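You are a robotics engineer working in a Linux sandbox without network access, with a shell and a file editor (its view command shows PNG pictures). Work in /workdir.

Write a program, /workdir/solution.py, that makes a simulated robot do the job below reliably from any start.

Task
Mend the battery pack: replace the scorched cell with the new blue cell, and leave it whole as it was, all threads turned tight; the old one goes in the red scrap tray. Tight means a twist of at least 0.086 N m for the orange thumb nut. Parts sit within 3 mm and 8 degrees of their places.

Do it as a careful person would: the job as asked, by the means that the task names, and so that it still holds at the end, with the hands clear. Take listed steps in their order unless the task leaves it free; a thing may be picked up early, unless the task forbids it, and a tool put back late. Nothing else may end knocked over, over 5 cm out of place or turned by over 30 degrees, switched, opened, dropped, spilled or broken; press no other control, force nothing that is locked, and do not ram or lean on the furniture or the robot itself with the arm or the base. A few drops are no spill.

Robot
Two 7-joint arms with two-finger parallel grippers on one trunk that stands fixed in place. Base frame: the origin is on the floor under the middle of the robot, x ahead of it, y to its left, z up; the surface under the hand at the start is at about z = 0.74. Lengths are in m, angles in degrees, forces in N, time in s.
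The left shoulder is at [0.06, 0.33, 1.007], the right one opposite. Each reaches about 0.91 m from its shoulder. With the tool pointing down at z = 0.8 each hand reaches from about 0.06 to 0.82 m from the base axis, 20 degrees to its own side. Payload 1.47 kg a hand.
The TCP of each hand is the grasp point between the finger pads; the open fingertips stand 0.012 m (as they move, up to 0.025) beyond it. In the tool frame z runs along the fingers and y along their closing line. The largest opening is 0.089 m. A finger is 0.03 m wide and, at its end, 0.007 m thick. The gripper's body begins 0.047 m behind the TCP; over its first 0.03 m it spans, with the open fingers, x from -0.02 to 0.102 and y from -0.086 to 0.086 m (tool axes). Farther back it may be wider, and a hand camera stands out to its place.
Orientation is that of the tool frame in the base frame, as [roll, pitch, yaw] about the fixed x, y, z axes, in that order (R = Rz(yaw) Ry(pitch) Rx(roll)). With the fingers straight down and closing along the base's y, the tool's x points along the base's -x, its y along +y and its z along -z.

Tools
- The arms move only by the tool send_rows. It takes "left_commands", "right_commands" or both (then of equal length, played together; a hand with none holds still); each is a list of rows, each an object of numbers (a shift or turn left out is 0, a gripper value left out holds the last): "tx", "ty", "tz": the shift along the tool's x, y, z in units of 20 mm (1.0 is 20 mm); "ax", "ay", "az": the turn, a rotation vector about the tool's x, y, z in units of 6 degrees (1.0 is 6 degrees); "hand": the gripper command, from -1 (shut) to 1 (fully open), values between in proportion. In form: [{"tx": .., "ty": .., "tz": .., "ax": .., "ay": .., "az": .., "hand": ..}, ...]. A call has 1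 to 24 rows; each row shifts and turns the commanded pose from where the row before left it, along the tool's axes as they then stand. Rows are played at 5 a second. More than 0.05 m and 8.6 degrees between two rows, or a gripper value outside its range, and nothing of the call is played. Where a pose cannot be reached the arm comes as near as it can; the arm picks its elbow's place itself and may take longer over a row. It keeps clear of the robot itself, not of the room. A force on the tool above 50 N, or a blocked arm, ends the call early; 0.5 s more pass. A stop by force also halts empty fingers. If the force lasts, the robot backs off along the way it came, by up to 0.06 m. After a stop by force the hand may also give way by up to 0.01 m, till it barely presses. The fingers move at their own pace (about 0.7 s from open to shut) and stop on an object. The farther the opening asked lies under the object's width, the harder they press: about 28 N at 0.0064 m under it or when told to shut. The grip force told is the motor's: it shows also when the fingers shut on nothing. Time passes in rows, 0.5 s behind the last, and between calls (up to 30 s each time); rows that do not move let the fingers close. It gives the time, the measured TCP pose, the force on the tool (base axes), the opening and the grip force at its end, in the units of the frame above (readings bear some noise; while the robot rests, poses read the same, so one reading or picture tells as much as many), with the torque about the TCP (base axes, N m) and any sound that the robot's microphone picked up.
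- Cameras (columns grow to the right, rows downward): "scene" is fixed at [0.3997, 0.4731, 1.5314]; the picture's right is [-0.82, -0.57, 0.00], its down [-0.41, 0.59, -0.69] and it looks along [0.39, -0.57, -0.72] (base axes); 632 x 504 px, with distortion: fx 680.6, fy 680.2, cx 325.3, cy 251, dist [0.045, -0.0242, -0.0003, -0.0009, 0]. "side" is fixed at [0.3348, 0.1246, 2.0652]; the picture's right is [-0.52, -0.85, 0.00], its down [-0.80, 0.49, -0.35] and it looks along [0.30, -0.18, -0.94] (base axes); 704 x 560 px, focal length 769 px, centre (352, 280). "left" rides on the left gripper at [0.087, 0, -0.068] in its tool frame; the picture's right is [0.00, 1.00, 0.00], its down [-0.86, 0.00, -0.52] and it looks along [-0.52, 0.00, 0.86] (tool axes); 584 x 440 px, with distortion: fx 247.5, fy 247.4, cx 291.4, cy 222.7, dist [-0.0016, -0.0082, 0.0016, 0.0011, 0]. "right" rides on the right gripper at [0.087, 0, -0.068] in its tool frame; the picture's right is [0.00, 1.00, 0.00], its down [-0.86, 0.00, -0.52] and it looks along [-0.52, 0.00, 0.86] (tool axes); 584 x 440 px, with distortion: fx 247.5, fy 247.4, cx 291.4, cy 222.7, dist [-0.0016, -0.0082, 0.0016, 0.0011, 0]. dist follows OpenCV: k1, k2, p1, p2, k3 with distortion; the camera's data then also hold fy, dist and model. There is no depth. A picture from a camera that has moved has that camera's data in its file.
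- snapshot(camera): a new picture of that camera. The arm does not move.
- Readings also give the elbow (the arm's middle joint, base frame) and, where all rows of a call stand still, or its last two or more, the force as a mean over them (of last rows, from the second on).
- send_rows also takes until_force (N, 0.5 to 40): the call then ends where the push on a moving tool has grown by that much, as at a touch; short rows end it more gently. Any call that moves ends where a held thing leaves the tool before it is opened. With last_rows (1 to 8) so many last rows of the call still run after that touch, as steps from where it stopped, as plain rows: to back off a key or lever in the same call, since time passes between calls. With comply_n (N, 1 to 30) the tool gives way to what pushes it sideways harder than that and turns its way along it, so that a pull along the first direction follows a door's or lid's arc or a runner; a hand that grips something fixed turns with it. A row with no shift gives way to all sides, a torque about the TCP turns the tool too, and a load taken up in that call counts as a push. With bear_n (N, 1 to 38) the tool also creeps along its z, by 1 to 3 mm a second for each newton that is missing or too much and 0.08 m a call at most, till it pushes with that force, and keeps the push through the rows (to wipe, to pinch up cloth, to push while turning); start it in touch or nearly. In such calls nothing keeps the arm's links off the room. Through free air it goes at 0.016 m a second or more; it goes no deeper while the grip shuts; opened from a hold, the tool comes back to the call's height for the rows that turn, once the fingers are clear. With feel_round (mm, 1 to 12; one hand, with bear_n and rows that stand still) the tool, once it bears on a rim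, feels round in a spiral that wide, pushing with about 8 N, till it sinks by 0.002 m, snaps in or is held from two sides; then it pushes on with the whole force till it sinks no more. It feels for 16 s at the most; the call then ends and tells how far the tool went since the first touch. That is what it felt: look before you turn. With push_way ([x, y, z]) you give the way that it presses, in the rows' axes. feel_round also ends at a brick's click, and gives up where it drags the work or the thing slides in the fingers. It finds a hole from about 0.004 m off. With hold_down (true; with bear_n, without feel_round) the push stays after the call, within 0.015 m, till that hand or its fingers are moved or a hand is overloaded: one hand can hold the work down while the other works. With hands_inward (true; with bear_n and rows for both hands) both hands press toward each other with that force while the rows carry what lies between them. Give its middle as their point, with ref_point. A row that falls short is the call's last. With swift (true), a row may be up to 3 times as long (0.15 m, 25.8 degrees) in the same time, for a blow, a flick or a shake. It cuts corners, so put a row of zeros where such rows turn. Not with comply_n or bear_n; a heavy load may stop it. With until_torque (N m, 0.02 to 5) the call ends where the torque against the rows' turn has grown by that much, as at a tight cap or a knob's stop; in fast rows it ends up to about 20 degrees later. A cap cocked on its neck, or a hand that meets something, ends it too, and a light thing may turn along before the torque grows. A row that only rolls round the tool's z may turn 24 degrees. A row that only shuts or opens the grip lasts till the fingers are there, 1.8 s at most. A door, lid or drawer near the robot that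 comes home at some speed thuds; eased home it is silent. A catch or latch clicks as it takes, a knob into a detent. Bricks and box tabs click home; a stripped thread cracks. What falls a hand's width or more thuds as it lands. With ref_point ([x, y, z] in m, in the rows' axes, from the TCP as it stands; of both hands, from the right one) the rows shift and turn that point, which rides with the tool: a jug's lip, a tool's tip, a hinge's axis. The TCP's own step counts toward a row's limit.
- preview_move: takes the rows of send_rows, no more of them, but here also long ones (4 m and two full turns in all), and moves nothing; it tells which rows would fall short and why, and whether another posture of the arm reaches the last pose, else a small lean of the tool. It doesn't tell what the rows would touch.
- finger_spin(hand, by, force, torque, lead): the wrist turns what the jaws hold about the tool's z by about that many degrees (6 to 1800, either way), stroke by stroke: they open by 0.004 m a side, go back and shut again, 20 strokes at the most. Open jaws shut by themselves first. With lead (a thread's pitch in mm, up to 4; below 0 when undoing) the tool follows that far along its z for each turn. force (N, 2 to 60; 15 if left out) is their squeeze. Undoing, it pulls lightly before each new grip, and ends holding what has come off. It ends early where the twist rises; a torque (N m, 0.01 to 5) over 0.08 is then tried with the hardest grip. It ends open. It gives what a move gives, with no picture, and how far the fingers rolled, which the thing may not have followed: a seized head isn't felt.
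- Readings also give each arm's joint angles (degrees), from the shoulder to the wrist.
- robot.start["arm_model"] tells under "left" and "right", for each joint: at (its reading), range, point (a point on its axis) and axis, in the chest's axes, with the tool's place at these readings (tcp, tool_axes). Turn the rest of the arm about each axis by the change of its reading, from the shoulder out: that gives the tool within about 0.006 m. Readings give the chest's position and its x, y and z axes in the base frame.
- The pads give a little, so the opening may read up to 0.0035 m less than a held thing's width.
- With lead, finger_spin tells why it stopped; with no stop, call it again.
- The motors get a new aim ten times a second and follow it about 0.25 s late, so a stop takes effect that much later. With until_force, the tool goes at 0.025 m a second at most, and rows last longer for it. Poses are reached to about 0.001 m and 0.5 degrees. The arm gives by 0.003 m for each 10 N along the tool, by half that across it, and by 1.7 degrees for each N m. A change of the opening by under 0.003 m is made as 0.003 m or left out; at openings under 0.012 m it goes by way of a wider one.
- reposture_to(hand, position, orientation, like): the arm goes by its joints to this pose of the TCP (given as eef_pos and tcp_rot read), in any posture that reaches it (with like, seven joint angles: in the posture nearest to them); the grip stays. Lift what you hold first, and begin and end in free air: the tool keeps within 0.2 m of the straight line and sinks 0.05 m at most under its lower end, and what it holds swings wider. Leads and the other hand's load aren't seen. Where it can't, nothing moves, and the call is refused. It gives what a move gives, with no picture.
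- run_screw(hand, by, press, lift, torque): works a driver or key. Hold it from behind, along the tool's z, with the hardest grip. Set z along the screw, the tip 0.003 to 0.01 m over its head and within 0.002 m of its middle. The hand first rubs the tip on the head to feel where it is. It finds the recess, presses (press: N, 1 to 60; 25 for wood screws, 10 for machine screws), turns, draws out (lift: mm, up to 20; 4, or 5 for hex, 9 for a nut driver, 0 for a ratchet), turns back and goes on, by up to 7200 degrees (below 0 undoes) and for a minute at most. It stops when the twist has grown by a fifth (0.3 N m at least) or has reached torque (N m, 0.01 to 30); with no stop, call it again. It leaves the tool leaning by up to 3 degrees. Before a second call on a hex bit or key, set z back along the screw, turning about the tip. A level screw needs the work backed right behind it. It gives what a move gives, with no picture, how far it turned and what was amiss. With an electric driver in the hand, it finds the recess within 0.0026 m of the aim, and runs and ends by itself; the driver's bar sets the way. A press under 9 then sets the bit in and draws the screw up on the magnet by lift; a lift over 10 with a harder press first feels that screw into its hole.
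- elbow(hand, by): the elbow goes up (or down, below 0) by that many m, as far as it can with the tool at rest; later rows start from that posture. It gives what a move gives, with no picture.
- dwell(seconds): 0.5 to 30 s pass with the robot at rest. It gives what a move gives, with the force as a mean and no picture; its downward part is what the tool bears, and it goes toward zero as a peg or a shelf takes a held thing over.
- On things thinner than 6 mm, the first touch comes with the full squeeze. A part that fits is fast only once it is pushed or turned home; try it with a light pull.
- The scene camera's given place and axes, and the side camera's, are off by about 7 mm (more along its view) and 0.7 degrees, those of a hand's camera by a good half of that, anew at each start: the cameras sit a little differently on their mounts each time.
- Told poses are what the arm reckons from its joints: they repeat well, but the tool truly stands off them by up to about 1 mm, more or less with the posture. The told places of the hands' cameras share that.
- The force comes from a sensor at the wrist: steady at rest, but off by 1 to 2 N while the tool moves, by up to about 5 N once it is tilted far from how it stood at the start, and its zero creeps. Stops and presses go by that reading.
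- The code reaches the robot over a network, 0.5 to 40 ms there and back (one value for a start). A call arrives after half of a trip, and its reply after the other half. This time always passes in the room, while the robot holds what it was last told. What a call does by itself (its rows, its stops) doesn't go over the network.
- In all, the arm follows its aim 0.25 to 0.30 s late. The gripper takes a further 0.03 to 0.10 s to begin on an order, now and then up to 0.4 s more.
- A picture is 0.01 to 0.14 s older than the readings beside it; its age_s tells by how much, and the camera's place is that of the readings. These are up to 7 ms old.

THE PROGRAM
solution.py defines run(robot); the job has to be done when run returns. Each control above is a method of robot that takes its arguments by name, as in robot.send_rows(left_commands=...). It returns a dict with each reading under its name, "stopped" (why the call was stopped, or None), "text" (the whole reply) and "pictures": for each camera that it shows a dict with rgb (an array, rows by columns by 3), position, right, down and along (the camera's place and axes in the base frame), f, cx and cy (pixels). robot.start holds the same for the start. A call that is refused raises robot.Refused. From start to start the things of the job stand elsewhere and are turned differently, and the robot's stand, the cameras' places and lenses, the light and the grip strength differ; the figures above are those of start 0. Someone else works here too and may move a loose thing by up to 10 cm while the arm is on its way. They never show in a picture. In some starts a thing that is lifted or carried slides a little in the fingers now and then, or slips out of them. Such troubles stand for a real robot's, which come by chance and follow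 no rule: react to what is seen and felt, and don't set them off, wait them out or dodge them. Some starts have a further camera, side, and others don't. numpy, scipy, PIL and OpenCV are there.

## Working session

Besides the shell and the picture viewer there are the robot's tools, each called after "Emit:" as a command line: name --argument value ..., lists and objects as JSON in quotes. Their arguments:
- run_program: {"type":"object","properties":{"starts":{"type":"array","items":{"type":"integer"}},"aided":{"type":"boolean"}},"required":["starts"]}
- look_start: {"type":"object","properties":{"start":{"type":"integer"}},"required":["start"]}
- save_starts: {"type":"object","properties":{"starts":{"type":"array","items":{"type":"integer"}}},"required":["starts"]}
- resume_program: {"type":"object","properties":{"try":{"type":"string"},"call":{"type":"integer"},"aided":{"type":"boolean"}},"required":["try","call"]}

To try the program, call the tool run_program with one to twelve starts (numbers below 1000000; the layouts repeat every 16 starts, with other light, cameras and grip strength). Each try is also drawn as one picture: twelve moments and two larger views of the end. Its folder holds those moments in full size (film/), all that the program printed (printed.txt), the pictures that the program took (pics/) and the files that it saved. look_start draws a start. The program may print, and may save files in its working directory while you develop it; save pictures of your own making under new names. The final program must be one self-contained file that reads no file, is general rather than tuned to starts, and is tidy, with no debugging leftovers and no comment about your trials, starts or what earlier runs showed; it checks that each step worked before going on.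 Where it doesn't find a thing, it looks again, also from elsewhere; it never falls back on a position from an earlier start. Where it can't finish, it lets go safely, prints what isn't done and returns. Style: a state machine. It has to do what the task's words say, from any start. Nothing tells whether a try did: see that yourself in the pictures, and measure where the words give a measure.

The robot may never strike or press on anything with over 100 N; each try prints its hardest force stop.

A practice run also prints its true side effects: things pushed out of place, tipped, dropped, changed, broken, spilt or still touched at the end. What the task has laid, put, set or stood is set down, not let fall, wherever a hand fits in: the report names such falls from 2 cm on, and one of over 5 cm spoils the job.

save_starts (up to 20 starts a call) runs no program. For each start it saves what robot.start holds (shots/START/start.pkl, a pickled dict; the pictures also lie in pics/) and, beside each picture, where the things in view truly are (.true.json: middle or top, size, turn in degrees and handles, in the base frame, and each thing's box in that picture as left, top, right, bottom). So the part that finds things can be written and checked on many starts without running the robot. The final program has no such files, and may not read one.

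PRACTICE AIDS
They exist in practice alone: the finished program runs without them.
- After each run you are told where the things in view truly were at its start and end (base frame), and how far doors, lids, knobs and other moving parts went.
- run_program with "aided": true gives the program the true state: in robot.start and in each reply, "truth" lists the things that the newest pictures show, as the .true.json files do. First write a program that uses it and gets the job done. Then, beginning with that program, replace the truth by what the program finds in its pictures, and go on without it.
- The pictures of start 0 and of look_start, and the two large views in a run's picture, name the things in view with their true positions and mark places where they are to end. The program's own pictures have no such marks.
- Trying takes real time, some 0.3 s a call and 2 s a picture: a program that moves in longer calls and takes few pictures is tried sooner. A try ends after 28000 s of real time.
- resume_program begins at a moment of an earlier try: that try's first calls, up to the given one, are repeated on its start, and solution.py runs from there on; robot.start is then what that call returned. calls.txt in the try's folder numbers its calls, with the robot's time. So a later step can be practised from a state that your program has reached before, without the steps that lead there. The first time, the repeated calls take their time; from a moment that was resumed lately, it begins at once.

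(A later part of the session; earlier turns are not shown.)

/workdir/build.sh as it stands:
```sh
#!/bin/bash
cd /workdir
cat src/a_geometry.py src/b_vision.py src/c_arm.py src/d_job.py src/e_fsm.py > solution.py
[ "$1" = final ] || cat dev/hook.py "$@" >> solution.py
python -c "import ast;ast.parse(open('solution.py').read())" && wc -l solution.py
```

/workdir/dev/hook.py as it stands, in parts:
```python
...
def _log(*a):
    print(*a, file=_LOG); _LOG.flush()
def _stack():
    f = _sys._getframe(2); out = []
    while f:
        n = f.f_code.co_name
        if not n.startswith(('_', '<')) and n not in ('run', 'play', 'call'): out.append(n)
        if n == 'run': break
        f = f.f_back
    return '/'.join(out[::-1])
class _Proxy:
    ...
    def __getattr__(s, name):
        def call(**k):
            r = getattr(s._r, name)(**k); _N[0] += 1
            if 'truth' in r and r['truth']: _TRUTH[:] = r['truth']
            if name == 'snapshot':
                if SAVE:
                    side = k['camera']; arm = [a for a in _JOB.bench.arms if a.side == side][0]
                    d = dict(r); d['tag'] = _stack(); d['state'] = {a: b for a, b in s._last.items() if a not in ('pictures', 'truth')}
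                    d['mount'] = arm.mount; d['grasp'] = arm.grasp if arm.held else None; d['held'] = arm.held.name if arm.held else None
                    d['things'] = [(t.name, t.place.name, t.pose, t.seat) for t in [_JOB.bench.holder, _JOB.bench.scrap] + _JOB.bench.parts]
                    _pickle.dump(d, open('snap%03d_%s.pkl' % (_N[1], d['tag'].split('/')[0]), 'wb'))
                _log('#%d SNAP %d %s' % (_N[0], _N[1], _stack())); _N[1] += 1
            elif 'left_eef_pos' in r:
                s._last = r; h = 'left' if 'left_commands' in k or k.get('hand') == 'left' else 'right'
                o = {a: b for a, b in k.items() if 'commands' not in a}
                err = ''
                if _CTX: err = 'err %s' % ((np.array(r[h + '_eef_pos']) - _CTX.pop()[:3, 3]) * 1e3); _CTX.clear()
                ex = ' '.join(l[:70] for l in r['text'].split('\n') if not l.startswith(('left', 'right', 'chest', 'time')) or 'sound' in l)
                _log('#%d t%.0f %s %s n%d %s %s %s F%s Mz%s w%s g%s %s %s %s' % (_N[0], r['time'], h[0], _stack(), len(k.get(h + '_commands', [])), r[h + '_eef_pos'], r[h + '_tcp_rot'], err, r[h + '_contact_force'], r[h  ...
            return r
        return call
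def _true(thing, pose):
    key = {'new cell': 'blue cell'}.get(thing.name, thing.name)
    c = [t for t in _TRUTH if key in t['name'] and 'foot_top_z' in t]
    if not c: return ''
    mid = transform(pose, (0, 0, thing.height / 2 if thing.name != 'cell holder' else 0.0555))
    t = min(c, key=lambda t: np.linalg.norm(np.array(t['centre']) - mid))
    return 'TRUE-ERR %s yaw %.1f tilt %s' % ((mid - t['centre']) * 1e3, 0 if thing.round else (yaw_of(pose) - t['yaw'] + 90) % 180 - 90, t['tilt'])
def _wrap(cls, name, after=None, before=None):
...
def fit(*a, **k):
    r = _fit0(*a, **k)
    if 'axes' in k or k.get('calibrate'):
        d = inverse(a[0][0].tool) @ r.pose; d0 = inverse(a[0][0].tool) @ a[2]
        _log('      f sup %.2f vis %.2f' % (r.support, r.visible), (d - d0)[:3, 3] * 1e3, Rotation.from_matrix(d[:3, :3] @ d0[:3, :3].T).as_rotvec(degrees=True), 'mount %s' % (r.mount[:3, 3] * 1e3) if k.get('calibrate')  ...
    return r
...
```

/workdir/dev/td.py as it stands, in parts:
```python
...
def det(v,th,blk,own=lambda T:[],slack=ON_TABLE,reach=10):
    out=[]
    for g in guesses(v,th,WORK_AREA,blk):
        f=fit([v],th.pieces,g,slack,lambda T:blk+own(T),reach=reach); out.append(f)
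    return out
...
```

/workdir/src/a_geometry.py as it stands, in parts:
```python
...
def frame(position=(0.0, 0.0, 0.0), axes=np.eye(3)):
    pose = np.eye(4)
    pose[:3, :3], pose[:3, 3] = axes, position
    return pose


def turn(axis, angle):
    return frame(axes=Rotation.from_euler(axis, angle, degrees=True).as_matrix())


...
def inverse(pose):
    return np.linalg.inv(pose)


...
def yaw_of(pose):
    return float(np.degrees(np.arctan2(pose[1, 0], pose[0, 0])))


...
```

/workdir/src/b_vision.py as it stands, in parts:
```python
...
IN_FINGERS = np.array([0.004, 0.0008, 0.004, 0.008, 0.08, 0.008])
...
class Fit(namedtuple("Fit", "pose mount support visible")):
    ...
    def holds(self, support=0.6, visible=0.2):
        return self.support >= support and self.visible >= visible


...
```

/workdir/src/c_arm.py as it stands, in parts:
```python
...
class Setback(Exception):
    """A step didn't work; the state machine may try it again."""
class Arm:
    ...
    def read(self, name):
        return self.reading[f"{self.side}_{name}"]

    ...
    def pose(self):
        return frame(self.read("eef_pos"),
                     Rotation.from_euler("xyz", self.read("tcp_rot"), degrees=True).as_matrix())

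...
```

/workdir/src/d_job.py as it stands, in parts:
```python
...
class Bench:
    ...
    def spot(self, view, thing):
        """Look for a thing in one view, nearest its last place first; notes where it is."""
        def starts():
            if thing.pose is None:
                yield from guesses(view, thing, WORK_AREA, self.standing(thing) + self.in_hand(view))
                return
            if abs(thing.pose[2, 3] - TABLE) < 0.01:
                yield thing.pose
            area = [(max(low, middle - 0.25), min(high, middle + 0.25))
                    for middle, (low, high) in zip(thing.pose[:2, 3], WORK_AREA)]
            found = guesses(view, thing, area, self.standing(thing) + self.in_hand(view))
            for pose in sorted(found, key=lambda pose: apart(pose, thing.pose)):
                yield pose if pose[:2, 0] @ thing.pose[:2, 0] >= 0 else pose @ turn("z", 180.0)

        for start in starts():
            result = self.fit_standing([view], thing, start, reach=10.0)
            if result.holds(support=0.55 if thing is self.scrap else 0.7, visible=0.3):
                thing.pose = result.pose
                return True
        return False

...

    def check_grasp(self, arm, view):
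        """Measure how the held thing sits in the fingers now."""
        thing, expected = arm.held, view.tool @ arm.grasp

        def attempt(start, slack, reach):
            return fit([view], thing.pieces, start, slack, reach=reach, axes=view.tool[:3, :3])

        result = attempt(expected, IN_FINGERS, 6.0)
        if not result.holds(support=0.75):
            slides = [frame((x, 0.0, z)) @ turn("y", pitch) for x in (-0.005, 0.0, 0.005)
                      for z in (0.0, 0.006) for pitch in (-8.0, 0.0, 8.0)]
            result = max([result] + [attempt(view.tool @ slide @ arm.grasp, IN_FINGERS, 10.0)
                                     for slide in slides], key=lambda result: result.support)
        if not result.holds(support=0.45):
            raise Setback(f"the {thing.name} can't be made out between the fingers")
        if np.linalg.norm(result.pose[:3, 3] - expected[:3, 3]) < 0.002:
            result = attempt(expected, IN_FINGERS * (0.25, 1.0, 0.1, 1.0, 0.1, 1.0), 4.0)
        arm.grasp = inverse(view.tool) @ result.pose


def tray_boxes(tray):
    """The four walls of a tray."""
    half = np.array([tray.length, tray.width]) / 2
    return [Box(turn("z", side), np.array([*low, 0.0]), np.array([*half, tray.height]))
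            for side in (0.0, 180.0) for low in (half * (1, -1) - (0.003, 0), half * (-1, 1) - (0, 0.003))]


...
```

```bash
cd /workdir && sed -i 's/lambda T:blk+own(T)/lambda T,v:blk+own(T)/' dev/td.py && python dev/td.py | cut -c1-200 | tail -70
```

```text
0 l cal sup 0.95 uncal pack d1.8 s0.99 v0.53 [0.00] 0.6s
     lsurvey blue cell d4.1 s1.00 v1.00 ;; scrap  [0.89] ;; nut 
     lcal0 blue cell d11.8 s0.57 v1.00 ;; scrap d2.7 s0.64 v0.42 [0.00] ;; nut 
     lcell blue cell d1.4 s0.97 v1.00 ;; scrap  ;; nut 
     lcell2 blue cell d3.3 s0.46 v1.00 ;; scrap  ;; nut 
0 r cal sup 0.97 uncal pack d4.4 s1.00 v0.58 [0.44] 0.6s
     rsurvey blue cell d9.5 s1.00 v1.00 ;; scrap d3.2 s0.80 v0.88 [0.00] ;; nut  [0.58]
     rcal0 blue cell d14.3 s0.59 v1.00 ;; scrap d1.8 s0.64 v0.50 ;; nut 
     rscrap blue cell  ;; scrap d0.8 s0.78 v1.00 ;; nut  [0.35]
4 l cal sup 0.94 uncal pack d4.3 s0.96 v0.50 [0.46] 0.6s
     lsurvey blue cell d0.1 s0.84 v1.00 ;; scrap d1.3 s0.96 v1.00 [0.00] ;; nut  [0.44]
     lcal0 blue cell  ;; scrap d1.4 s0.95 v0.80 ;; nut 
     lcell blue cell d0.8 s0.85 v1.00 ;; scrap d2.9 s0.70 v0.76 ;; nut 
     lcell2 blue cell d1.1 s0.79 v1.00 ;; scrap d3.6 s0.78 v0.39 ;; nut 
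4 r cal sup 0.92 uncal pack d6.8 s0.99 v0.60 [0.39] 0.6s
     rsurvey blue cell  ;; scrap d1.2 s0.92 v1.00 ;; nut  [0.48]
     rcal0 blue cell d1.3 s0.94 v0.57 ;; scrap d1.7 s0.87 v1.00 [0.00] ;; nut  [0.30]
     rscrap blue cell  ;; scrap d0.9 s0.99 v1.00 [0.00] ;; nut  [0.39]
5 l cal sup 0.96 uncal pack d3.3 s1.00 v0.57 0.6s
     lsurvey blue cell d5.6 s0.93 v1.00 ;; scrap d2.0 s0.78 v1.00 [0.26] ;; nut  [0.43]
     lcal0 blue cell  ;; scrap d1.3 s0.76 v1.00 ;; nut 
     lcell blue cell d1.8 s0.94 v1.00 ;; scrap  ;; nut 
     lcell2 blue cell d1.9 s0.97 v1.00 ;; scrap  ;; nut 
5 r cal sup 0.89 uncal pack d2.0 s1.00 v0.56 [0.71] 0.6s
     rsurvey blue cell d9.6 s1.00 v0.71 ;; scrap d0.9 s0.82 v1.00 [0.00] ;; nut  [0.55]
     rcal0 blue cell  ;; scrap d2.2 s0.75 v1.00 ;; nut 
     rscrap blue cell  ;; scrap d1.3 s0.96 v1.00 ;; nut  [0.34]
8 l cal sup 0.87 uncal pack d2.3 s1.00 v0.47 0.6s
     lsurvey blue cell d4.1 s0.91 v1.00 ;; scrap d0.6 s0.89 v1.00 [0.00] ;; nut  [0.50]
     lcal0 blue cell d5.9 s0.99 v0.81 ;; scrap d1.7 s0.97 v0.93 ;; nut 
     lcell blue cell d1.8 s0.96 v1.00 ;; scrap  ;; nut 
     lcell2 blue cell d1.8 s0.96 v1.00 ;; scrap  ;; nut 
8 r cal sup 0.88 uncal pack d3.4 s1.00 v0.60 [0.47] 0.7s
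     rsurvey blue cell  ;; scrap d1.1 s1.00 v1.00 ;; nut  [0.50]
     rcal0 blue cell d6.1 s1.00 v0.68 ;; scrap d1.0 s0.97 v0.92 ;; nut 
     rscrap blue cell  ;; scrap d1.3 s1.00 v1.00 ;; nut  [0.41]
10 l cal sup 0.96 uncal pack d5.7 s1.00 v0.61 0.6s
     lsurvey blue cell d2.6 s0.90 v1.00 ;; scrap d1.7 s0.91 v0.59 ;; nut 
     lcal0 blue cell d6.3 s0.99 v1.00 ;; scrap d0.7 s0.57 v0.63 ;; nut  [0.25]
     lcell blue cell d1.6 s0.89 v1.00 ;; scrap  ;; nut 
     lcell2 blue cell d1.2 s0.96 v1.00 ;; scrap  ;; nut 
10 r cal sup 0.93 uncal pack d4.3 s1.00 v0.43 [0.50] 0.6s
     rsurvey blue cell d3.0 s1.00 v1.00 ;; scrap d0.8 s0.98 v1.00 ;; nut  [0.47]
     rcal0 blue cell d3.6 s0.97 v0.86 ;; scrap d0.6 s0.60 v0.62 ;; nut  [0.21]
     rscrap blue cell  ;; scrap d0.7 s1.00 v1.00 ;; nut  [0.37]
12 l cal sup 0.92 uncal pack d2.3 s1.00 v0.58 0.6s
     lsurvey blue cell  ;; scrap  [0.80] ;; nut 
     lcal0 blue cell d6.6 s0.57 v0.85 [0.34] ;; scrap d0.1 s0.64 v0.66 ;; nut  [0.47]
     lcell blue cell d1.5 s0.84 v1.00 ;; scrap  ;; nut 
     lcell2 blue cell d2.6 s0.84 v1.00 ;; scrap  ;; nut 
12 r cal sup 0.86 uncal pack d3.7 s0.99 v0.46 [0.50] 0.6s
     rsurvey blue cell d3.4 s0.91 v1.00 ;; scrap d1.7 s0.67 v1.00 [0.00] ;; nut  [0.42]
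     rcal0 blue cell d2.4 s0.99 v0.81 ;; scrap d1.3 s0.72 v0.73 ;; nut 
     rscrap blue cell  ;; scrap d0.4 s0.95 v1.00 ;; nut  [0.91]
```

```bash
cd /workdir && python - <<'E'
p='src/d_job.py'; s=open(p).read()
old=s[s.index("    def check_grasp"):s.index("def tray_boxes")]
new='''    def check_grasp(self, arm, view):
        """Measure how the held thing sits in the fingers now."""
        thing, expected = arm.held, view.tool @ arm.grasp

        def attempt(start, slack, reach):
            return fit([view], thing.pieces, start, slack, reach=reach, axes=view.tool[:3, :3])

        slack = IN_FINGERS * (0.02 if thing.round else 1.0, 1.0, 1.0, 1.0, 1.0, 1.0)
        result = attempt(expected, slack, 6.0)
        if not result.holds(support=0.7):
            slides = [frame((x, 0.0, z)) @ turn("y", pitch) for x in (-0.005, 0.0, 0.005)
                      for z in (0.0, 0.006) for pitch in (-8.0, 0.0, 8.0)]
            result = max([result] + [attempt(view.tool @ slide @ arm.grasp, IN_FINGERS, 10.0)
                                     for slide in slides], key=lambda result: result.support)
        if not result.holds(support=0.45):
            raise Setback(f"the {thing.name} can't be made out between the fingers")
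        if np.linalg.norm(result.pose[:3, 3] - expected[:3, 3]) < 0.002:
            result = attempt(expected, IN_FINGERS * (0.05, 1.0, 0.05, 1.0, 0.1, 1.0), 4.0)
        arm.grasp = inverse(view.tool) @ result.pose


'''
s=s.replace(old,new)
s=s.replace("result.holds(support=0.55 if thing is self.scrap else 0.7, visible=0.3)","result.holds(support=0.6 if thing is self.scrap else 0.7, visible=0.4)")
open(p,'w').write(s)
p='dev/hook.py'; s=open(p).read()
s=s.replace("""                _log('#%d SNAP %d %s' % (_N[0], _N[1], _stack())); _N[1] += 1
""","""                _log('#%d SNAP %d %s' % (_N[0], _N[1], _stack())); _N[1] += 1
                for arm in _JOB.bench.arms:
                    if arm.held is not None and _TRUTH: _log('   HELD', arm.held.name, _true(arm.held, arm.pose @ arm.grasp, arm.pose))
""")
s=s.replace("def _true(thing, pose):","def _true(thing, pose, tool=None):")
s=s.replace("""    return 'TRUE-ERR""","""    if tool is not None: return 'true-believed (tool axes) %s tilt %s yaw %.1f' % ((t['centre'] - mid) @ tool[:3, :3] * 1e3, t['tilt'], 0 if thing.round else (yaw_of(pose) - t['yaw'] + 90) % 180 - 90)
    return 'TRUE-ERR""")
open(p,'w').write(s)
E
./build.sh
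```

```text
1370 solution.py
```

Emit:
run_program --starts '[7,2,3,6]' --aided true

```text
start 7: the program ran to its end; ended at 844 s after 566 calls; force stops 0; side effects: none; picture: runs/016_start7/film.png
truly, at the start (base frame, m): cell holder middle [0.516, -0.059, 0.795], turned -91.0 degrees; blue cell middle [0.568, 0.15, 0.776], turned 28.0 degrees; pack cover middle [0.516, -0.059, 0.796], turned -91.0 degrees; orange thumb nut middle [0.517, 0.008, 0.846], turned -91.0 degrees; orange thumb nut middle [0.515, -0.126, 0.846], turned -91.0 degrees; red scrap tray top [0.62, -0.245, 0.744], turned -113.0 degrees; pack parts tray middle [0.609, 0.222, 0.748], turned -90.0 degrees; red scrap tray middle [0.62, -0.245, 0.752], turned -113.0 degrees
truly, at the end (base frame, m): cell holder middle [0.515, -0.059, 0.795], turned -90.0 degrees; blue cell middle [0.515, -0.013, 0.788], turned -90.0 degrees; blue cell middle [0.515, -0.036, 0.788], turned -90.0 degrees; blue cell middle [0.515, -0.059, 0.788], turned -90.0 degrees; blue cell middle [0.515, -0.083, 0.788], turned -139.0 degrees; blue cell middle [0.515, -0.105, 0.788], turned -90.0 degrees; contact board middle [0.353, -0.064, 0.745], turned -25.0 degrees; pack cover middle [0.352, -0.24, 0.78], turned -25.0 degrees; orange thumb nut middle [0.365, 0.047, 0.75], turned 157.0 degrees; orange thumb nut middle [0.367, -0.159, 0.75], turned 31.0 degrees; scorched cell middle [0.62, -0.244, 0.776], turned -30.0 degrees; red scrap tray top [0.62, -0.245, 0.744], turned -113.0 degrees
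Setback while refitting the contact board: the contact board doesn't go onto its seat.
Setback while refitting the contact board: the contact board doesn't go onto its seat.
Setback while refitting the contact board: the contact board doesn't go onto its seat.
Setback while refitting the contact board: the contact board doesn't go onto its seat.
Setback while refitting the contact board: the contact board doesn't go onto its seat.
Setback while refitting the contact board: the contact board doesn't go onto its seat.
Not done: refitting the contact board; refitting the cover; putting the thumb nuts back on; tightening the thumb nuts; checking the mended pack.
calls [566, 140]

start 2: the program ran to its end; ended at 821 s after 563 calls; force stops 0; side effects: none; picture: runs/016_start2/film.png
truly, at the start (base frame, m): cell holder middle [0.604, 0.016, 0.795], turned -107.0 degrees; blue cell middle [0.721, 0.227, 0.776], turned -110.0 degrees; pack cover middle [0.604, 0.016, 0.796], turned -107.0 degrees; orange thumb nut middle [0.623, 0.08, 0.846], turned -107.0 degrees; orange thumb nut middle [0.584, -0.048, 0.846], turned -107.0 degrees; red scrap tray top [0.719, -0.171, 0.744], turned -54.0 degrees; red scrap tray middle [0.719, -0.171, 0.752], turned -54.0 degrees; pack parts tray middle [0.699, 0.253, 0.748], turned -85.0 degrees
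truly, at the end (base frame, m): cell holder middle [0.604, 0.016, 0.795], turned -106.0 degrees; blue cell middle [0.616, 0.06, 0.788], turned -106.0 degrees; blue cell middle [0.61, 0.038, 0.788], turned -106.0 degrees; blue cell middle [0.604, 0.016, 0.788], turned -106.0 degrees; blue cell middle [0.597, -0.006, 0.788], turned 140.0 degrees; blue cell middle [0.591, -0.028, 0.788], turned -106.0 degrees; contact board middle [0.433, 0.016, 0.745], turned -155.0 degrees; pack cover middle [0.416, 0.192, 0.78], turned -155.0 degrees; orange thumb nut middle [0.449, 0.113, 0.75], turned 143.0 degrees; orange thumb nut middle [0.448, -0.078, 0.75], turned 12.0 degrees; scorched cell middle [0.721, -0.171, 0.776], turned -105.0 degrees; red scrap tray top [0.719, -0.171, 0.744], turned -54.0 degrees
Setback while refitting the contact board: the contact board doesn't go onto its seat.
Setback while refitting the contact board: the contact board doesn't go onto its seat.
Setback while refitting the contact board: the contact board doesn't go onto its seat.
Setback while refitting the contact board: the contact board doesn't go onto its seat.
Setback while refitting the contact board: the contact board doesn't go onto its seat.
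Setback while refitting the contact board: the contact board doesn't go onto its seat.
Not done: refitting the contact board; refitting the cover; putting the thumb nuts back on; tightening the thumb nuts; checking the mended pack.
calls [563, 140]

start 3: the program ran to its end; ended at 440 s after 286 calls; force stops 0; side effects: none; picture: runs/016_start3/film.png
truly, at the start (base frame, m): cell holder middle [0.617, -0.107, 0.795], turned -85.0 degrees; blue cell middle [0.567, 0.094, 0.776], turned -36.0 degrees; pack cover middle [0.617, -0.107, 0.796], turned -85.0 degrees; orange thumb nut middle [0.611, -0.04, 0.846], turned -85.0 degrees; orange thumb nut middle [0.623, -0.173, 0.846], turned -85.0 degrees; red scrap tray top [0.629, -0.283, 0.744], turned -101.0 degrees; pack parts tray middle [0.602, 0.152, 0.748], turned -94.0 degrees; red scrap tray middle [0.629, -0.283, 0.752], turned -101.0 degrees
truly, at the end (base frame, m): cell holder middle [0.568, -0.158, 0.795], turned -50.0 degrees; blue cell middle [0.539, -0.122, 0.788], turned -50.0 degrees; blue cell middle [0.554, -0.14, 0.788], turned -50.0 degrees; blue cell middle [0.568, -0.158, 0.788], turned -50.0 degrees; blue cell middle [0.567, 0.094, 0.776], turned -36.0 degrees; blue cell middle [0.598, -0.193, 0.788], turned -50.0 degrees; contact board middle [0.384, -0.113, 0.745], turned -90.0 degrees; pack cover middle [0.432, -0.288, 0.78], turned -25.0 degrees; orange thumb nut middle [0.461, -0.206, 0.75], turned 33.0 degrees; orange thumb nut middle [0.487, -0.147, 0.75], turned 34.0 degrees; scorched cell middle [0.632, -0.307, 0.776], turned -30.0 degrees; red scrap tray top [0.632, -0.309, 0.744], turned -91.0 degrees; yellow patch lead middle [0.32, 0.608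, 0.742]; yellow plug middle [0.426, 0.584, 0.746], turned -90.0 degrees; yellow plug middle [0.426, 0.632, 0.746], turned -90.0 degrees; black plug middle [0.356, 0.697, 0.746], turned -90.0 degrees
Setback while fitting the new cell: the right hand didn't get where it was sent.
Setback while fitting the new cell: the right hand didn't get where it was sent.
Setback while fitting the new cell: the right hand didn't get where it was sent.
Setback while fitting the new cell: the right hand didn't get where it was sent.
Setback while fitting the new cell: the right hand didn't get where it was sent.
Setback while fitting the new cell: the right hand didn't get where it was sent.
Not done: fitting the new cell; refitting the contact board; refitting the cover; putting the thumb nuts back on; tightening the thumb nuts; checking the mended pack.
calls [286, 41]

start 6: the program ran to its end; ended at 834 s after 520 calls; force stops 0; side effects: none; picture: runs/016_start6/film.png
truly, at the start (base frame, m): cell holder middle [0.571, -0.032, 0.795], turned -128.0 degrees; blue cell middle [0.675, 0.17, 0.776], turned 161.0 degrees; pack cover middle [0.571, -0.032, 0.796], turned -128.0 degrees; orange thumb nut middle [0.612, 0.021, 0.846], turned -128.0 degrees; orange thumb nut middle [0.529, -0.084, 0.846], turned -128.0 degrees; red scrap tray top [0.677, -0.228, 0.744], turned -111.0 degrees; pack parts tray middle [0.648, 0.209, 0.748], turned -97.0 degrees; red scrap tray middle [0.677, -0.228, 0.752], turned -111.0 degrees
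truly, at the end (base frame, m): cell holder middle [0.57, -0.032, 0.795], turned -129.0 degrees; blue cell middle [0.6, 0.004, 0.788], turned -129.0 degrees; blue cell middle [0.585, -0.014, 0.788], turned -129.0 degrees; blue cell middle [0.57, -0.032, 0.788], turned -129.0 degrees; blue cell middle [0.556, -0.049, 0.788], turned 157.0 degrees; blue cell middle [0.541, -0.067, 0.788], turned -129.0 degrees; contact board middle [0.522, 0.082, 0.753], turned 123.0 degrees; pack cover middle [0.399, 0.145, 0.78], turned -155.0 degrees; orange thumb nut middle [0.415, 0.064, 0.75], turned 118.0 degrees; orange thumb nut middle [0.415, -0.128, 0.75], turned -15.0 degrees; scorched cell middle [0.677, -0.228, 0.776], turned -30.0 degrees; red scrap tray top [0.677, -0.228, 0.744], turned -111.0 degrees; yellow patch lead middle [0.37, 0.658, 0.742]; yellow plug middle [0.476, 0.634, 0.746], turned -90.0 degrees
Setback while refitting the contact board: the contact board doesn't go onto its seat.
Setback while refitting the contact board: the contact board slipped out of the fingers.
Setback while refitting the contact board: the contact board doesn't go onto its seat.
Setback while refitting the contact board: the contact board slipped out of the fingers.
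Setback while refitting the contact board: the contact board can't be found.
Setback while refitting the contact board: the contact board can't be found.
Not done: refitting the contact board; refitting the cover; putting the thumb nuts back on; tightening the thumb nuts; checking the mended pack.
calls [520, 114]
```

```bash
cd /workdir && short(){ sed -E 's#(fit_board|fit_cell|fit_cover|fit_nut|undo_nut|scrap_cell|lift_cover|lift_board)/##; s/ +/ /g' | cut -c1-230; }; awk '/fit_board/{f=1} f' runs/016_start7/log.txt | head -50 | short; echo; grep -h "HELD\|SETBACK" runs/016_start6/log.txt | head -60
```

```text
#296 t476 r install/take/reach_for/fingers n1 [0.5151, -0.0596, 0.9193] [180.0, -0.1, 155.1] F[-0.4, 0.0, -0.4] Mz0.0 w0.046 g0.1 q7=-135
#297 t479 r install/take/reach_for/close_in/travel/move n10 [0.3528, -0.064, 0.8997] [179.8, -0.1, 84.6] err [ 0.14 0.08 -0.3 ] F[-0.3, 0.4, -0.5] Mz-0.01 w0.046 g0.1 q7=-33
#298 SNAP 44 install/take/reach_for/close_in/look
 fit contact board 1 sup 0.91 vis 1.00 [352.8 -63.5 740. ] yaw -25.0 TRUE-ERR [-0.22 0.5 -0.01] yaw -0.0 tilt 0
#299 t482 r install/take/reach_for/close_in/travel/move n10 [0.3528, -0.0636, 0.8994] [-179.7, 0.0, 155.3] err [ 0.02 -0.1 -0.6 ] F[-0.4, 0.4, -0.5] Mz0.0 w0.046 g0.0 q7=-101
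#300 t483 r install/take/reach_for/close_in/travel/move n6 [0.3529, -0.0627, 0.7899] [179.9, -0.1, 154.8] err [ 0.12 0.8 -0.09] F[-0.5, 0.5, -0.1] Mz-0.01 w0.046 g0.0 q7=-124
#301 SNAP 45 install/take/reach_for/close_in/look
 fit contact board 2 sup 0.91 vis 1.00 [352.8 -63.5 740. ] yaw -25.1 TRUE-ERR [-0.21 0.46 0. ] yaw -0.1 tilt 0
#302 t484 r install/take/reach_for/move n2 [0.3526, -0.0641, 0.7812] [179.9, -0.1, 154.8] err [-0.19 -0.56 -0.8 ] F[-0.3, 0.7, 0.0] Mz0.0 w0.046 g0.0 q7=-126
#303 t486 r install/take/reach_for/feel n5 [0.3533, -0.0632, 0.767] [-179.8, 0.2, 154.9] err [ 0.51 0.34 -0. ] F[-0.4, 0.1, 0.1] Mz0.0 w0.046 g0.0 {'until_force': 4.0} q7=-130
#304 t487 r install/take/grip/fingers n1 [0.3533, -0.0633, 0.7669] [-179.8, 0.2, 154.8] F[-0.4, 0.2, 0.1] Mz-0.01 w0.026 g27.8 q7=-130
#305 t489 r install/take/feel n6 [0.3525, -0.0634, 0.7868] [-179.8, 0.2, 154.9] err [-0.8 -0.1 -0.1] F[-0.3, 0.3, -0.7] Mz-0.01 w0.026 g28.0 {'until_force': 6.0} q7=-124
#306 t490 r install/close_in/travel/move n6 [0.3527, -0.0632, 0.9014] [-179.8, 0.2, 154.8] err [0.2 0.2 0.2] F[-0.3, 0.2, -0.7] Mz-0.01 w0.026 g28.0 q7=-99
#307 t493 r install/close_in/travel/move n10 [0.4406, -0.0597, 0.9204] [179.8, -0.1, 90.4] err [ 0.5 -0.11 0.4 ] F[-0.5, 0.6, -0.5] Mz0.0 w0.026 g27.9 q7=-58
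#308 SNAP 46 install/close_in/look
 HELD contact board true-believed (tool axes) [-0.77 -0.66 0.5 ] tilt 0 yaw 0.4
 fit cell holder 1 sup 1.00 vis 0.34 [514.6 -58.5 740. ] yaw -90.0 TRUE-ERR [-0.36 0.48 0.5 ] yaw 0.0 tilt 0
 fit cell holder 1 sup 1.00 vis 0.34 [514.6 -58.5 740. ] yaw -89.9 TRUE-ERR [-0.36 0.48 0.5 ] yaw 0.1 tilt 0
#309 t496 r install/close_in/search/travel/move n10 [0.5154, -0.0597, 0.9995] [-179.9, -0.1, 159.9] err [ 0.3 -0.52 -0.5 ] F[-0.5, 0.4, -0.5] Mz-0.01 w0.026 g27.2 q7=-138
#310 SNAP 47 install/close_in/search/look
 HELD contact board true-believed (tool axes) [-0.2 -0.36 -0.4 ] tilt 0 yaw -0.1
 fit cell holder 1 sup 1.00 vis 0.43 [515.5 -59.7 740. ] yaw -89.8 TRUE-ERR [ 0.49 -0.67 0.5 ] yaw 0.2 tilt 0
#311 t499 r install/close_in/travel/move n10 [0.4407, -0.0595, 0.9199] [-179.7, -0.1, 90.4] err [ 0.21 0.39 -0.1 ] F[-0.4, 0.3, -0.4] Mz0.0 w0.026 g28.2 q7=-59
#312 SNAP 48 install/close_in/look
 HELD contact board true-believed (tool axes) [ 0.03 0.44 -0. ] tilt 0 yaw 0.4
 fit cell holder 1 sup 1.00 vis 0.35 [514.3 -58.4 740. ] yaw -90.0 TRUE-ERR [-0.68 0.58 0.52] yaw -0.0 tilt 0
 fit cell holder 1 sup 1.00 vis 0.35 [514.5 -58.4 740. ] yaw -89.8 TRUE-ERR [-0.48 0.55 0.52] yaw 0.2 tilt 0
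#313 t502 r install/close_in/search/travel/move n10 [0.5153, -0.0596, 1.0005] [-179.9, 0.2, 159.9] err [-0.19 0.07 0.5 ] F[-0.3, 0.5, -0.5] Mz-0.01 w0.026 g27.5 q7=-137
#314 SNAP 49 install/close_in/search/look
 HELD contact board true-believed (tool axes) [-0.21 -0.42 -0.4 ] tilt 0 yaw -0.1
 fit cell holder 1 sup 1.00 vis 0.44 [515.4 -59.4 740. ] yaw -89.8 TRUE-ERR [ 0.43 -0.4 0.51] yaw 0.2 tilt 0
#315 t504 r install/close_in/travel/move n10 [0.4403, -0.0598, 0.9201] [-179.8, -0.3, 90.1] err [-0.13 -0.17 0.1 ] F[-0.2, 0.2, -0.3] Mz-0.01 w0.026 g28.1 q7=-58
#316 SNAP 50 install/close_in/look
 HELD contact board true-believed (tool axes) [-0.75 -0.21 0.2 ] tilt 0 yaw 0.1
 fit cell holder 1 sup 1.00 vis 0.35 [514.7 -58.5 740. ] yaw -89.8 TRUE-ERR [-0.31 0.47 0.52] yaw 0.2 tilt 0
 fit cell holder 1 sup 1.00 vis 0.35 [514.6 -58.4 740. ] yaw -89.8 TRUE-ERR [-0.35 0.57 0.52] yaw 0.2 tilt 0
#317 t507 r install/close_in/search/travel/move n10 [0.5148, -0.0592, 0.9998] [179.9, 0.3, 159.8] err [-0.63 0.2 -0.2 ] F[-0.2, 0.3, -0.5] Mz-0.01 w0.026 g27.7 q7=-138
#318 SNAP 51 install/close_in/search/look
 HELD contact board true-believed (tool axes) [-0.44 0.24 -0.1 ] tilt 0 yaw -0.2
 fit cell holder 1 sup 1.00 vis 0.44 [515.1 -59.1 740. ] yaw -89.8 TRUE-ERR [ 0.07 -0.12 0.5 ] yaw 0.2 tilt 0
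#319 t510 r install/close_in/travel/move n10 [0.4398, -0.0598, 0.9199] [-179.8, 0.3, 90.7] err [-0.27 -0.43 -0.1 ] F[-0.1, 0.6, -0.4] Mz0.0 w0.026 g27.6 q7=-59
#320 SNAP 52 install/close_in/look
 HELD contact board true-believed (tool axes) [-0.51 -0.71 0. ] tilt 0 yaw -0.3
 fit cell holder 1 sup 1.00 vis 0.35 [514.5 -58.6 740. ] yaw -90.0 TRUE-ERR [-0.52 0.42 0.5 ] yaw -0.0 tilt 0
 fit cell holder 1 sup 1.00 vis 0.35 [514.4 -58.6 740. ] yaw -90.0 TRUE-ERR [-0.57 0.41 0.5 ] yaw -0.0 tilt 0
#321 t512 r install/close_in/search/travel/move n10 [0.5146, -0.0599, 0.9999] [-180.0, 0.3, 159.5] err [-0.47 -0.78 -0.1 ] F[-0.1, 0.4, -0.1] Mz-0.01 w0.026 g27.8 q7=-137
#322 SNAP 53 install/close_in/search/look
 HELD contact board true-believed (tool axes) [-0.73 0.06 0. ] tilt 0 yaw -0.5
 fit cell holder 1 sup 1.00 vis 0.44 [515. -59.5 740. ] yaw -89.8 TRUE-ERR [-0.03 -0.5 0.5 ] yaw 0.2 tilt 0
#323 t515 r install/close_in/travel/move n10 [0.4396, -0.0599, 0.9207] [-179.9, -0.1, 90.4] err [-0.37 -0.21 0.7 ] F[-0.4, 0.6, -0.4] Mz0.0 w0.026 g27.6 q7=-58

   HELD thumb nut true-believed (tool axes) [1.14 0.57 0.5 ] tilt 0 yaw 0.0
   HELD thumb nut true-believed (tool axes) [ 1.54 -0.74 -0.19] tilt 0 yaw 0.0
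   HELD cover true-believed (tool axes) [0.69 1.29 0.7 ] tilt 0 yaw 0.1
   HELD contact board true-believed (tool axes) [-0.37  0.69  0.6 ] tilt 0 yaw -0.2
   HELD scorched cell true-believed (tool axes) [-0.53 -0.33  0.12] tilt 0 yaw 0.0
   HELD scorched cell true-believed (tool axes) [-0.78 -0.46  1.97] tilt 1 yaw 0.0
   HELD new cell true-believed (tool axes) [ 0.78  0.95 -0.35] tilt 0 yaw 0.0
   HELD new cell true-believed (tool axes) [1.1  0.88 0.3 ] tilt 1 yaw 0.0
   HELD contact board true-believed (tool axes) [-0.76  0.4  -0.67] tilt 0 yaw -0.1
   HELD contact board true-believed (tool axes) [-1.33  0.81  0.13] tilt 0 yaw -0.2
   HELD contact board true-believed (tool axes) [-1.05  0.73 -0.07] tilt 1 yaw -0.2
   HELD contact board true-believed (tool axes) [-0.55  0.55  0.13] tilt 0 yaw 0.5
   HELD contact board true-believed (tool axes) [-0.83  0.74 -0.37] tilt 0 yaw -0.3
   HELD contact board true-believed (tool axes) [-1.1   0.35  1.23] tilt 0 yaw 0.2
   HELD contact board true-believed (tool axes) [-1.16  0.79  0.72] tilt 0 yaw 0.1
   HELD contact board true-believed (tool axes) [-0.72  0.01  1.23] tilt 0 yaw -0.4
   HELD contact board true-believed (tool axes) [-0.85  0.15  1.23] tilt 0 yaw -0.3
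   HELD contact board true-believed (tool axes) [-0.91  0.01  3.93] tilt 1 yaw 0.3
   HELD contact board true-believed (tool axes) [-0.84  0.51  3.43] tilt 0 yaw 0.4
   HELD contact board true-believed (tool axes) [-0.36  0.1   3.83] tilt 1 yaw -0.2
!!!! SETBACK the contact board doesn't go onto its seat
   HELD contact board true-believed (tool axes) [-0.63  0.23  3.73] tilt 0 yaw -0.0
!!!! SETBACK the contact board slipped out of the fingers
   HELD contact board true-believed (tool axes) [-0.19  0.18  0.33] tilt 0 yaw -0.3
   HELD contact board true-believed (tool axes) [-0.25  0.68  0.53] tilt 0 yaw -0.1
   HELD contact board true-believed (tool axes) [-0.11  0.49  0.53] tilt 0 yaw -0.3
   HELD contact board true-believed (tool axes) [0.32 0.55 0.13] tilt 0 yaw -0.1
   HELD contact board true-believed (tool axes) [ 0.23  0.84 -0.07] tilt 0 yaw 0.1
   HELD contact board true-believed (tool axes) [-0.04  0.53  0.33] tilt 0 yaw 0.1
   HELD contact board true-believed (tool axes) [ 0.22  0.26 -0.07] tilt 0 yaw -0.4
   HELD contact board true-believed (tool axes) [0.4  0.77 0.44] tilt 0 yaw -0.6
   HELD contact board true-believed (tool axes) [0.25 0.85 0.12] tilt 0 yaw -0.2
   HELD contact board true-believed (tool axes) [-0.48  0.3   0.43] tilt 0 yaw 0.3
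   HELD contact board true-believed (tool axes) [-0.63  0.55  1.63] tilt 0 yaw 0.4
   HELD contact board true-believed (tool axes) [-0.03  0.25  1.63] tilt 0 yaw 0.1
!!!! SETBACK the contact board doesn't go onto its seat
   HELD contact board true-believed (tool axes) [-0.2   0.65  1.73] tilt 0 yaw -0.1
   HELD contact board true-believed (tool axes) [-0.08  0.57  2.9 ] tilt 0 yaw -0.3
   HELD contact board true-believed (tool axes) [0.04 0.51 4.11] tilt 1 yaw 0.5
   HELD contact board true-believed (tool axes) [0.45 0.71 3.91] tilt 0 yaw 0.4
   HELD contact board true-believed (tool axes) [0.32 0.39 3.5 ] tilt 0 yaw -0.1
   HELD contact board true-believed (tool axes) [0.06 1.19 3.31] tilt 0 yaw -0.2
   HELD contact board true-believed (tool axes) [0.2  0.8  3.91] tilt 0 yaw -0.0
   HELD contact board true-believed (tool axes) [-0.32  0.81  3.3 ] tilt 0 yaw -0.2
   HELD contact board true-believed (tool axes) [ 0.61 -0.23  6.61] tilt 0 yaw -0.3
   HELD contact board true-believed (tool axes) [-0.35  0.73  6.6 ] tilt 0 yaw -0.2
   HELD contact board true-believed (tool axes) [0.5  0.32 6.41] tilt 0 yaw -0.3
   HELD contact board true-believed (tool axes) [-0.    1.11  6.61] tilt 0 yaw -0.1
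!!!! SETBACK the contact board slipped out of the fingers
!!!! SETBACK the contact board can't be found
!!!! SETBACK the contact board can't be found
```

```bash
cd /workdir && short(){ sed -E 's#(fit_board|fit_cell|fit_cover|fit_nut|undo_nut|scrap_cell|lift_cover|lift_board)/##; s/ +/ /g' | cut -c1-230; }; awk '/fit_cell/{f=1} f' runs/016_start3/log.txt | head -24 | short; echo; grep -h "HELD\|SETBACK\| fit " runs/016_start3/log.txt | head -70 | cut -c1-150
```

```text
#273 t421 r install/take/reach_for/fingers n1 [0.6319, -0.3078, 0.8481] [179.6, -0.4, 150.0] F[-0.2, -0.6, -0.1] Mz0.0 w0.04 g0.1 q7=-110
#274 t423 r install/take/reach_for/close_in/travel/move n4 [0.6322, -0.3072, 0.8993] [179.6, -0.4, 150.1] err [ 0.3 0.6 -0.7] F[-0.2, -0.7, -0.1] Mz-0.02 w0.04 g0.0 q7=-111
#275 t427 r install/take/reach_for/close_in/travel/move n19 [0.5785, 0.05, 0.9002] [-179.7, -0.2, 22.8] err [ 6.93 -41.92 0.2 ] F[-0.3, -0.8, 0.2] Mz-0.01 w0.04 g0.1 q7=43
!!!! SETBACK the right hand didn't get where it was sent
#276 t428 r install/take/reach_for/fingers n1 [0.5785, 0.0499, 0.9001] [-179.8, -0.2, 22.9] F[-0.3, -0.6, 0.3] Mz0.0 w0.04 g0.0 q7=43
#277 t428 r install/take/reach_for/close_in/travel/move n3 [0.5785, 0.0501, 0.9004] [-179.9, -0.2, 22.4] err [ 6.93 -41.82 0.4 ] F[-0.3, -0.7, 0.2] Mz-0.02 w0.04 g0.0 q7=44
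!!!! SETBACK the right hand didn't get where it was sent
#278 t429 r install/take/reach_for/fingers n1 [0.5786, 0.05, 0.9002] [-179.9, -0.2, 22.4] F[-0.3, -0.7, 0.2] Mz-0.01 w0.04 g0.1 q7=44
#279 t430 r install/take/reach_for/close_in/travel/move n3 [0.5792, 0.0506, 0.9001] [-179.9, -0.2, 21.7] err [ 7.63 -41.32 0.1 ] F[-0.3, -0.6, 0.2] Mz0.0 w0.04 g0.0 q7=44
!!!! SETBACK the right hand didn't get where it was sent
#280 t431 r install/take/reach_for/fingers n1 [0.5792, 0.0507, 0.9002] [-179.9, -0.2, 21.7] F[-0.3, -0.8, 0.3] Mz-0.01 w0.04 g0.1 q7=44
#281 t431 r install/take/reach_for/close_in/travel/move n3 [0.5792, 0.0506, 0.9002] [-179.9, -0.2, 21.0] err [ 7.63 -41.32 0.2 ] F[-0.3, -0.6, 0.1] Mz-0.02 w0.04 g0.1 q7=45
!!!! SETBACK the right hand didn't get where it was sent
#282 t432 r install/take/reach_for/fingers n1 [0.5792, 0.0506, 0.9002] [-179.9, -0.2, 21.0] F[-0.2, -0.6, 0.0] Mz-0.01 w0.04 g0.2 q7=45
#283 t433 r install/take/reach_for/close_in/travel/move n3 [0.5792, 0.0506, 0.9002] [-179.9, -0.2, 20.5] err [ 7.63 -41.32 0.2 ] F[-0.3, -0.7, 0.1] Mz-0.02 w0.04 g0.0 q7=45
!!!! SETBACK the right hand didn't get where it was sent
#284 t434 r install/take/reach_for/fingers n1 [0.5792, 0.0506, 0.9002] [-179.9, -0.2, 20.5] F[-0.2, -0.6, 0.1] Mz-0.02 w0.04 g0.1 q7=45
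#285 t434 r install/take/reach_for/close_in/travel/move n3 [0.5796, 0.052, 0.9004] [-179.7, -0.7, 20.0] err [ 8.03 -39.92 0.4 ] F[-0.1, -0.7, 0.1] Mz-0.01 w0.04 g0.1 q7=46
!!!! SETBACK the right hand didn't get where it was sent
#286 t440 r give_up/stand_by/travel/move n24 [0.2794, -0.3996, 1.0519] [-179.8, -0.2, 149.9] err [-0.6 0.4 1.9] F[-0.2, -0.6, 0.1] Mz0.0 w0.04 g0.1 q7=-75

   fit cell holder 1 sup 0.92 vis 0.52 [ 622.6 -107.3  739. ] yaw -84.6 TRUE-ERR [ 5.6  -0.32 -0.53] yaw 0.4 tilt 0
   fit new cell 1 sup 0.93 vis 1.00 [571.6  91.9 740. ] yaw 3.2 TRUE-ERR [ 4.57 -2.08 -3.5 ] yaw 0.0 tilt 0
   fit scrap tray 1 sup 0.00 vis 0.22 [932.  10. 740.] yaw -160.0 TRUE-ERR [303. 293.   0.] yaw -59.0 tilt 0
   fit scrap tray 1 sup 0.73 vis 1.00 [ 627.1 -281.4  740.1] yaw -101.6 TRUE-ERR [-1.88  1.62  0.09] yaw -0.6 tilt 0
   fit cell holder 1 sup 1.00 vis 0.54 [ 617.1 -107.   740. ] yaw -84.7 TRUE-ERR [0.11 0.04 0.5 ] yaw 0.3 tilt 0
   fit cell holder 2 sup 1.00 vis 0.60 [ 616.9 -106.8  740. ] yaw -84.7 TRUE-ERR [-0.14  0.23  0.5 ] yaw 0.3 tilt 0
   HELD thumb nut true-believed (tool axes) [-0.73 -0.34 -0.6 ] tilt 0 yaw 0.0
   fit thumb nut 1 sup 0.98 vis 1.00 [ 461.2 -206.   740. ] yaw 159.6 TRUE-ERR [ 0.24 -0.04 -0.03] yaw 0.0 tilt 0
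   fit cell holder 1 sup 1.00 vis 0.56 [ 616.4 -106.6  740. ] yaw -85.3 TRUE-ERR [ 0.37 -0.55  0.49] yaw -0.3 tilt 0
   fit cell holder 2 sup 1.00 vis 0.56 [ 616.4 -106.3  740. ] yaw -85.3 TRUE-ERR [ 0.42 -0.28  0.49] yaw -0.3 tilt 0
   HELD thumb nut true-believed (tool axes) [ 1.9  -0.47  0.1 ] tilt 0 yaw 0.0
   fit thumb nut 1 sup 0.93 vis 1.00 [ 492.6 -142.3  740. ] yaw 156.2 TRUE-ERR [-0.39 -0.34 -0.03] yaw 0.0 tilt 0
   fit cell holder 1 sup 1.00 vis 0.56 [ 616. -108.  740.] yaw -84.9 TRUE-ERR [ 0.   -0.03  0.5 ] yaw 0.1 tilt 0
   fit cell holder 2 sup 0.77 vis 0.86 [ 616.2 -108.   740. ] yaw -85.0 TRUE-ERR [0.16 0.01 0.51] yaw 0.0 tilt 0
   HELD cover true-believed (tool axes) [-1.72 -0.07 27.61] tilt 0 yaw 0.2
   fit cover 1 sup 0.92 vis 1.00 [ 432.5 -288.4  739.9] yaw -25.1 TRUE-ERR [ 0.51 -0.37 -0.06] yaw -0.1 tilt 0
   fit cell holder 1 sup 0.08 vis 0.91 [ 581.3 -101.7  740. ] yaw -51.4 TRUE-ERR [13.25 56.33  0.5 ] yaw -1.4 tilt 0
   fit cell holder 1 sup 1.00 vis 0.61 [ 567.8 -157.6  740. ] yaw -50.3 TRUE-ERR [-0.18  0.38  0.5 ] yaw -0.3 tilt 0
   fit cell holder 1 sup 1.00 vis 0.57 [ 567.9 -157.6  740. ] yaw -50.2 TRUE-ERR [-0.14  0.38  0.51] yaw -0.2 tilt 0
   fit cell holder 2 sup 1.00 vis 0.89 [ 567.9 -157.7  740. ] yaw -50.3 TRUE-ERR [-0.06  0.35  0.48] yaw -0.3 tilt 0
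   HELD contact board true-believed (tool axes) [-0.82  0.44  2.09] tilt 1 yaw 0.1
   fit contact board 1 sup 0.99 vis 1.00 [ 384.4 -113.   740. ] yaw -89.9 TRUE-ERR [ 0.41  0.01 -0.02] yaw 0.1 tilt 0
   fit cell holder 1 sup 1.00 vis 0.89 [ 568.  -157.7  740. ] yaw -50.3 TRUE-ERR [-0.05  0.33  0.5 ] yaw -0.3 tilt 0
   fit cell holder 1 sup 1.00 vis 0.58 [ 568.1 -157.4  740. ] yaw -50.2 TRUE-ERR [0.12 0.62 0.5 ] yaw -0.2 tilt 0
   fit cell holder 2 sup 1.00 vis 0.91 [ 568.1 -157.5  740. ] yaw -50.3 TRUE-ERR [0.11 0.51 0.48] yaw -0.3 tilt 0
   HELD scorched cell true-believed (tool axes) [ 0.64  0.56 -0.32] tilt 0 yaw 0.0
   fit scrap tray 1 sup 0.51 vis 0.90 [ 632.  -302.8  740.1] yaw -91.3 TRUE-ERR [-0.04  6.18  0.06] yaw -0.3 tilt 0
   fit scrap tray 1 sup 0.95 vis 0.89 [ 631.9 -307.4  740.1] yaw -91.2 TRUE-ERR [-0.13  1.62  0.1 ] yaw -0.2 tilt 0
   HELD scorched cell true-believed (tool axes) [ 0.43 -0.35 -0.32] tilt 0 yaw 0.0
   fit scrap tray 1 sup 0.99 vis 0.91 [ 632.  -307.7  740.1] yaw -91.2 TRUE-ERR [-0.02  1.29  0.11] yaw -0.2 tilt 0
   HELD scorched cell true-believed (tool axes) [ 0.17 -0.32  0.09] tilt 0 yaw 0.0
   fit scrap tray 2 sup 0.93 vis 0.91 [ 631.7 -308.2  740.2] yaw -91.3 TRUE-ERR [-0.29  0.82  0.17] yaw -0.3 tilt 0
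!!!! SETBACK the right hand didn't get where it was sent
!!!! SETBACK the right hand didn't get where it was sent
!!!! SETBACK the right hand didn't get where it was sent
!!!! SETBACK the right hand didn't get where it was sent
!!!! SETBACK the right hand didn't get where it was sent
!!!! SETBACK the right hand didn't get where it was sent
```

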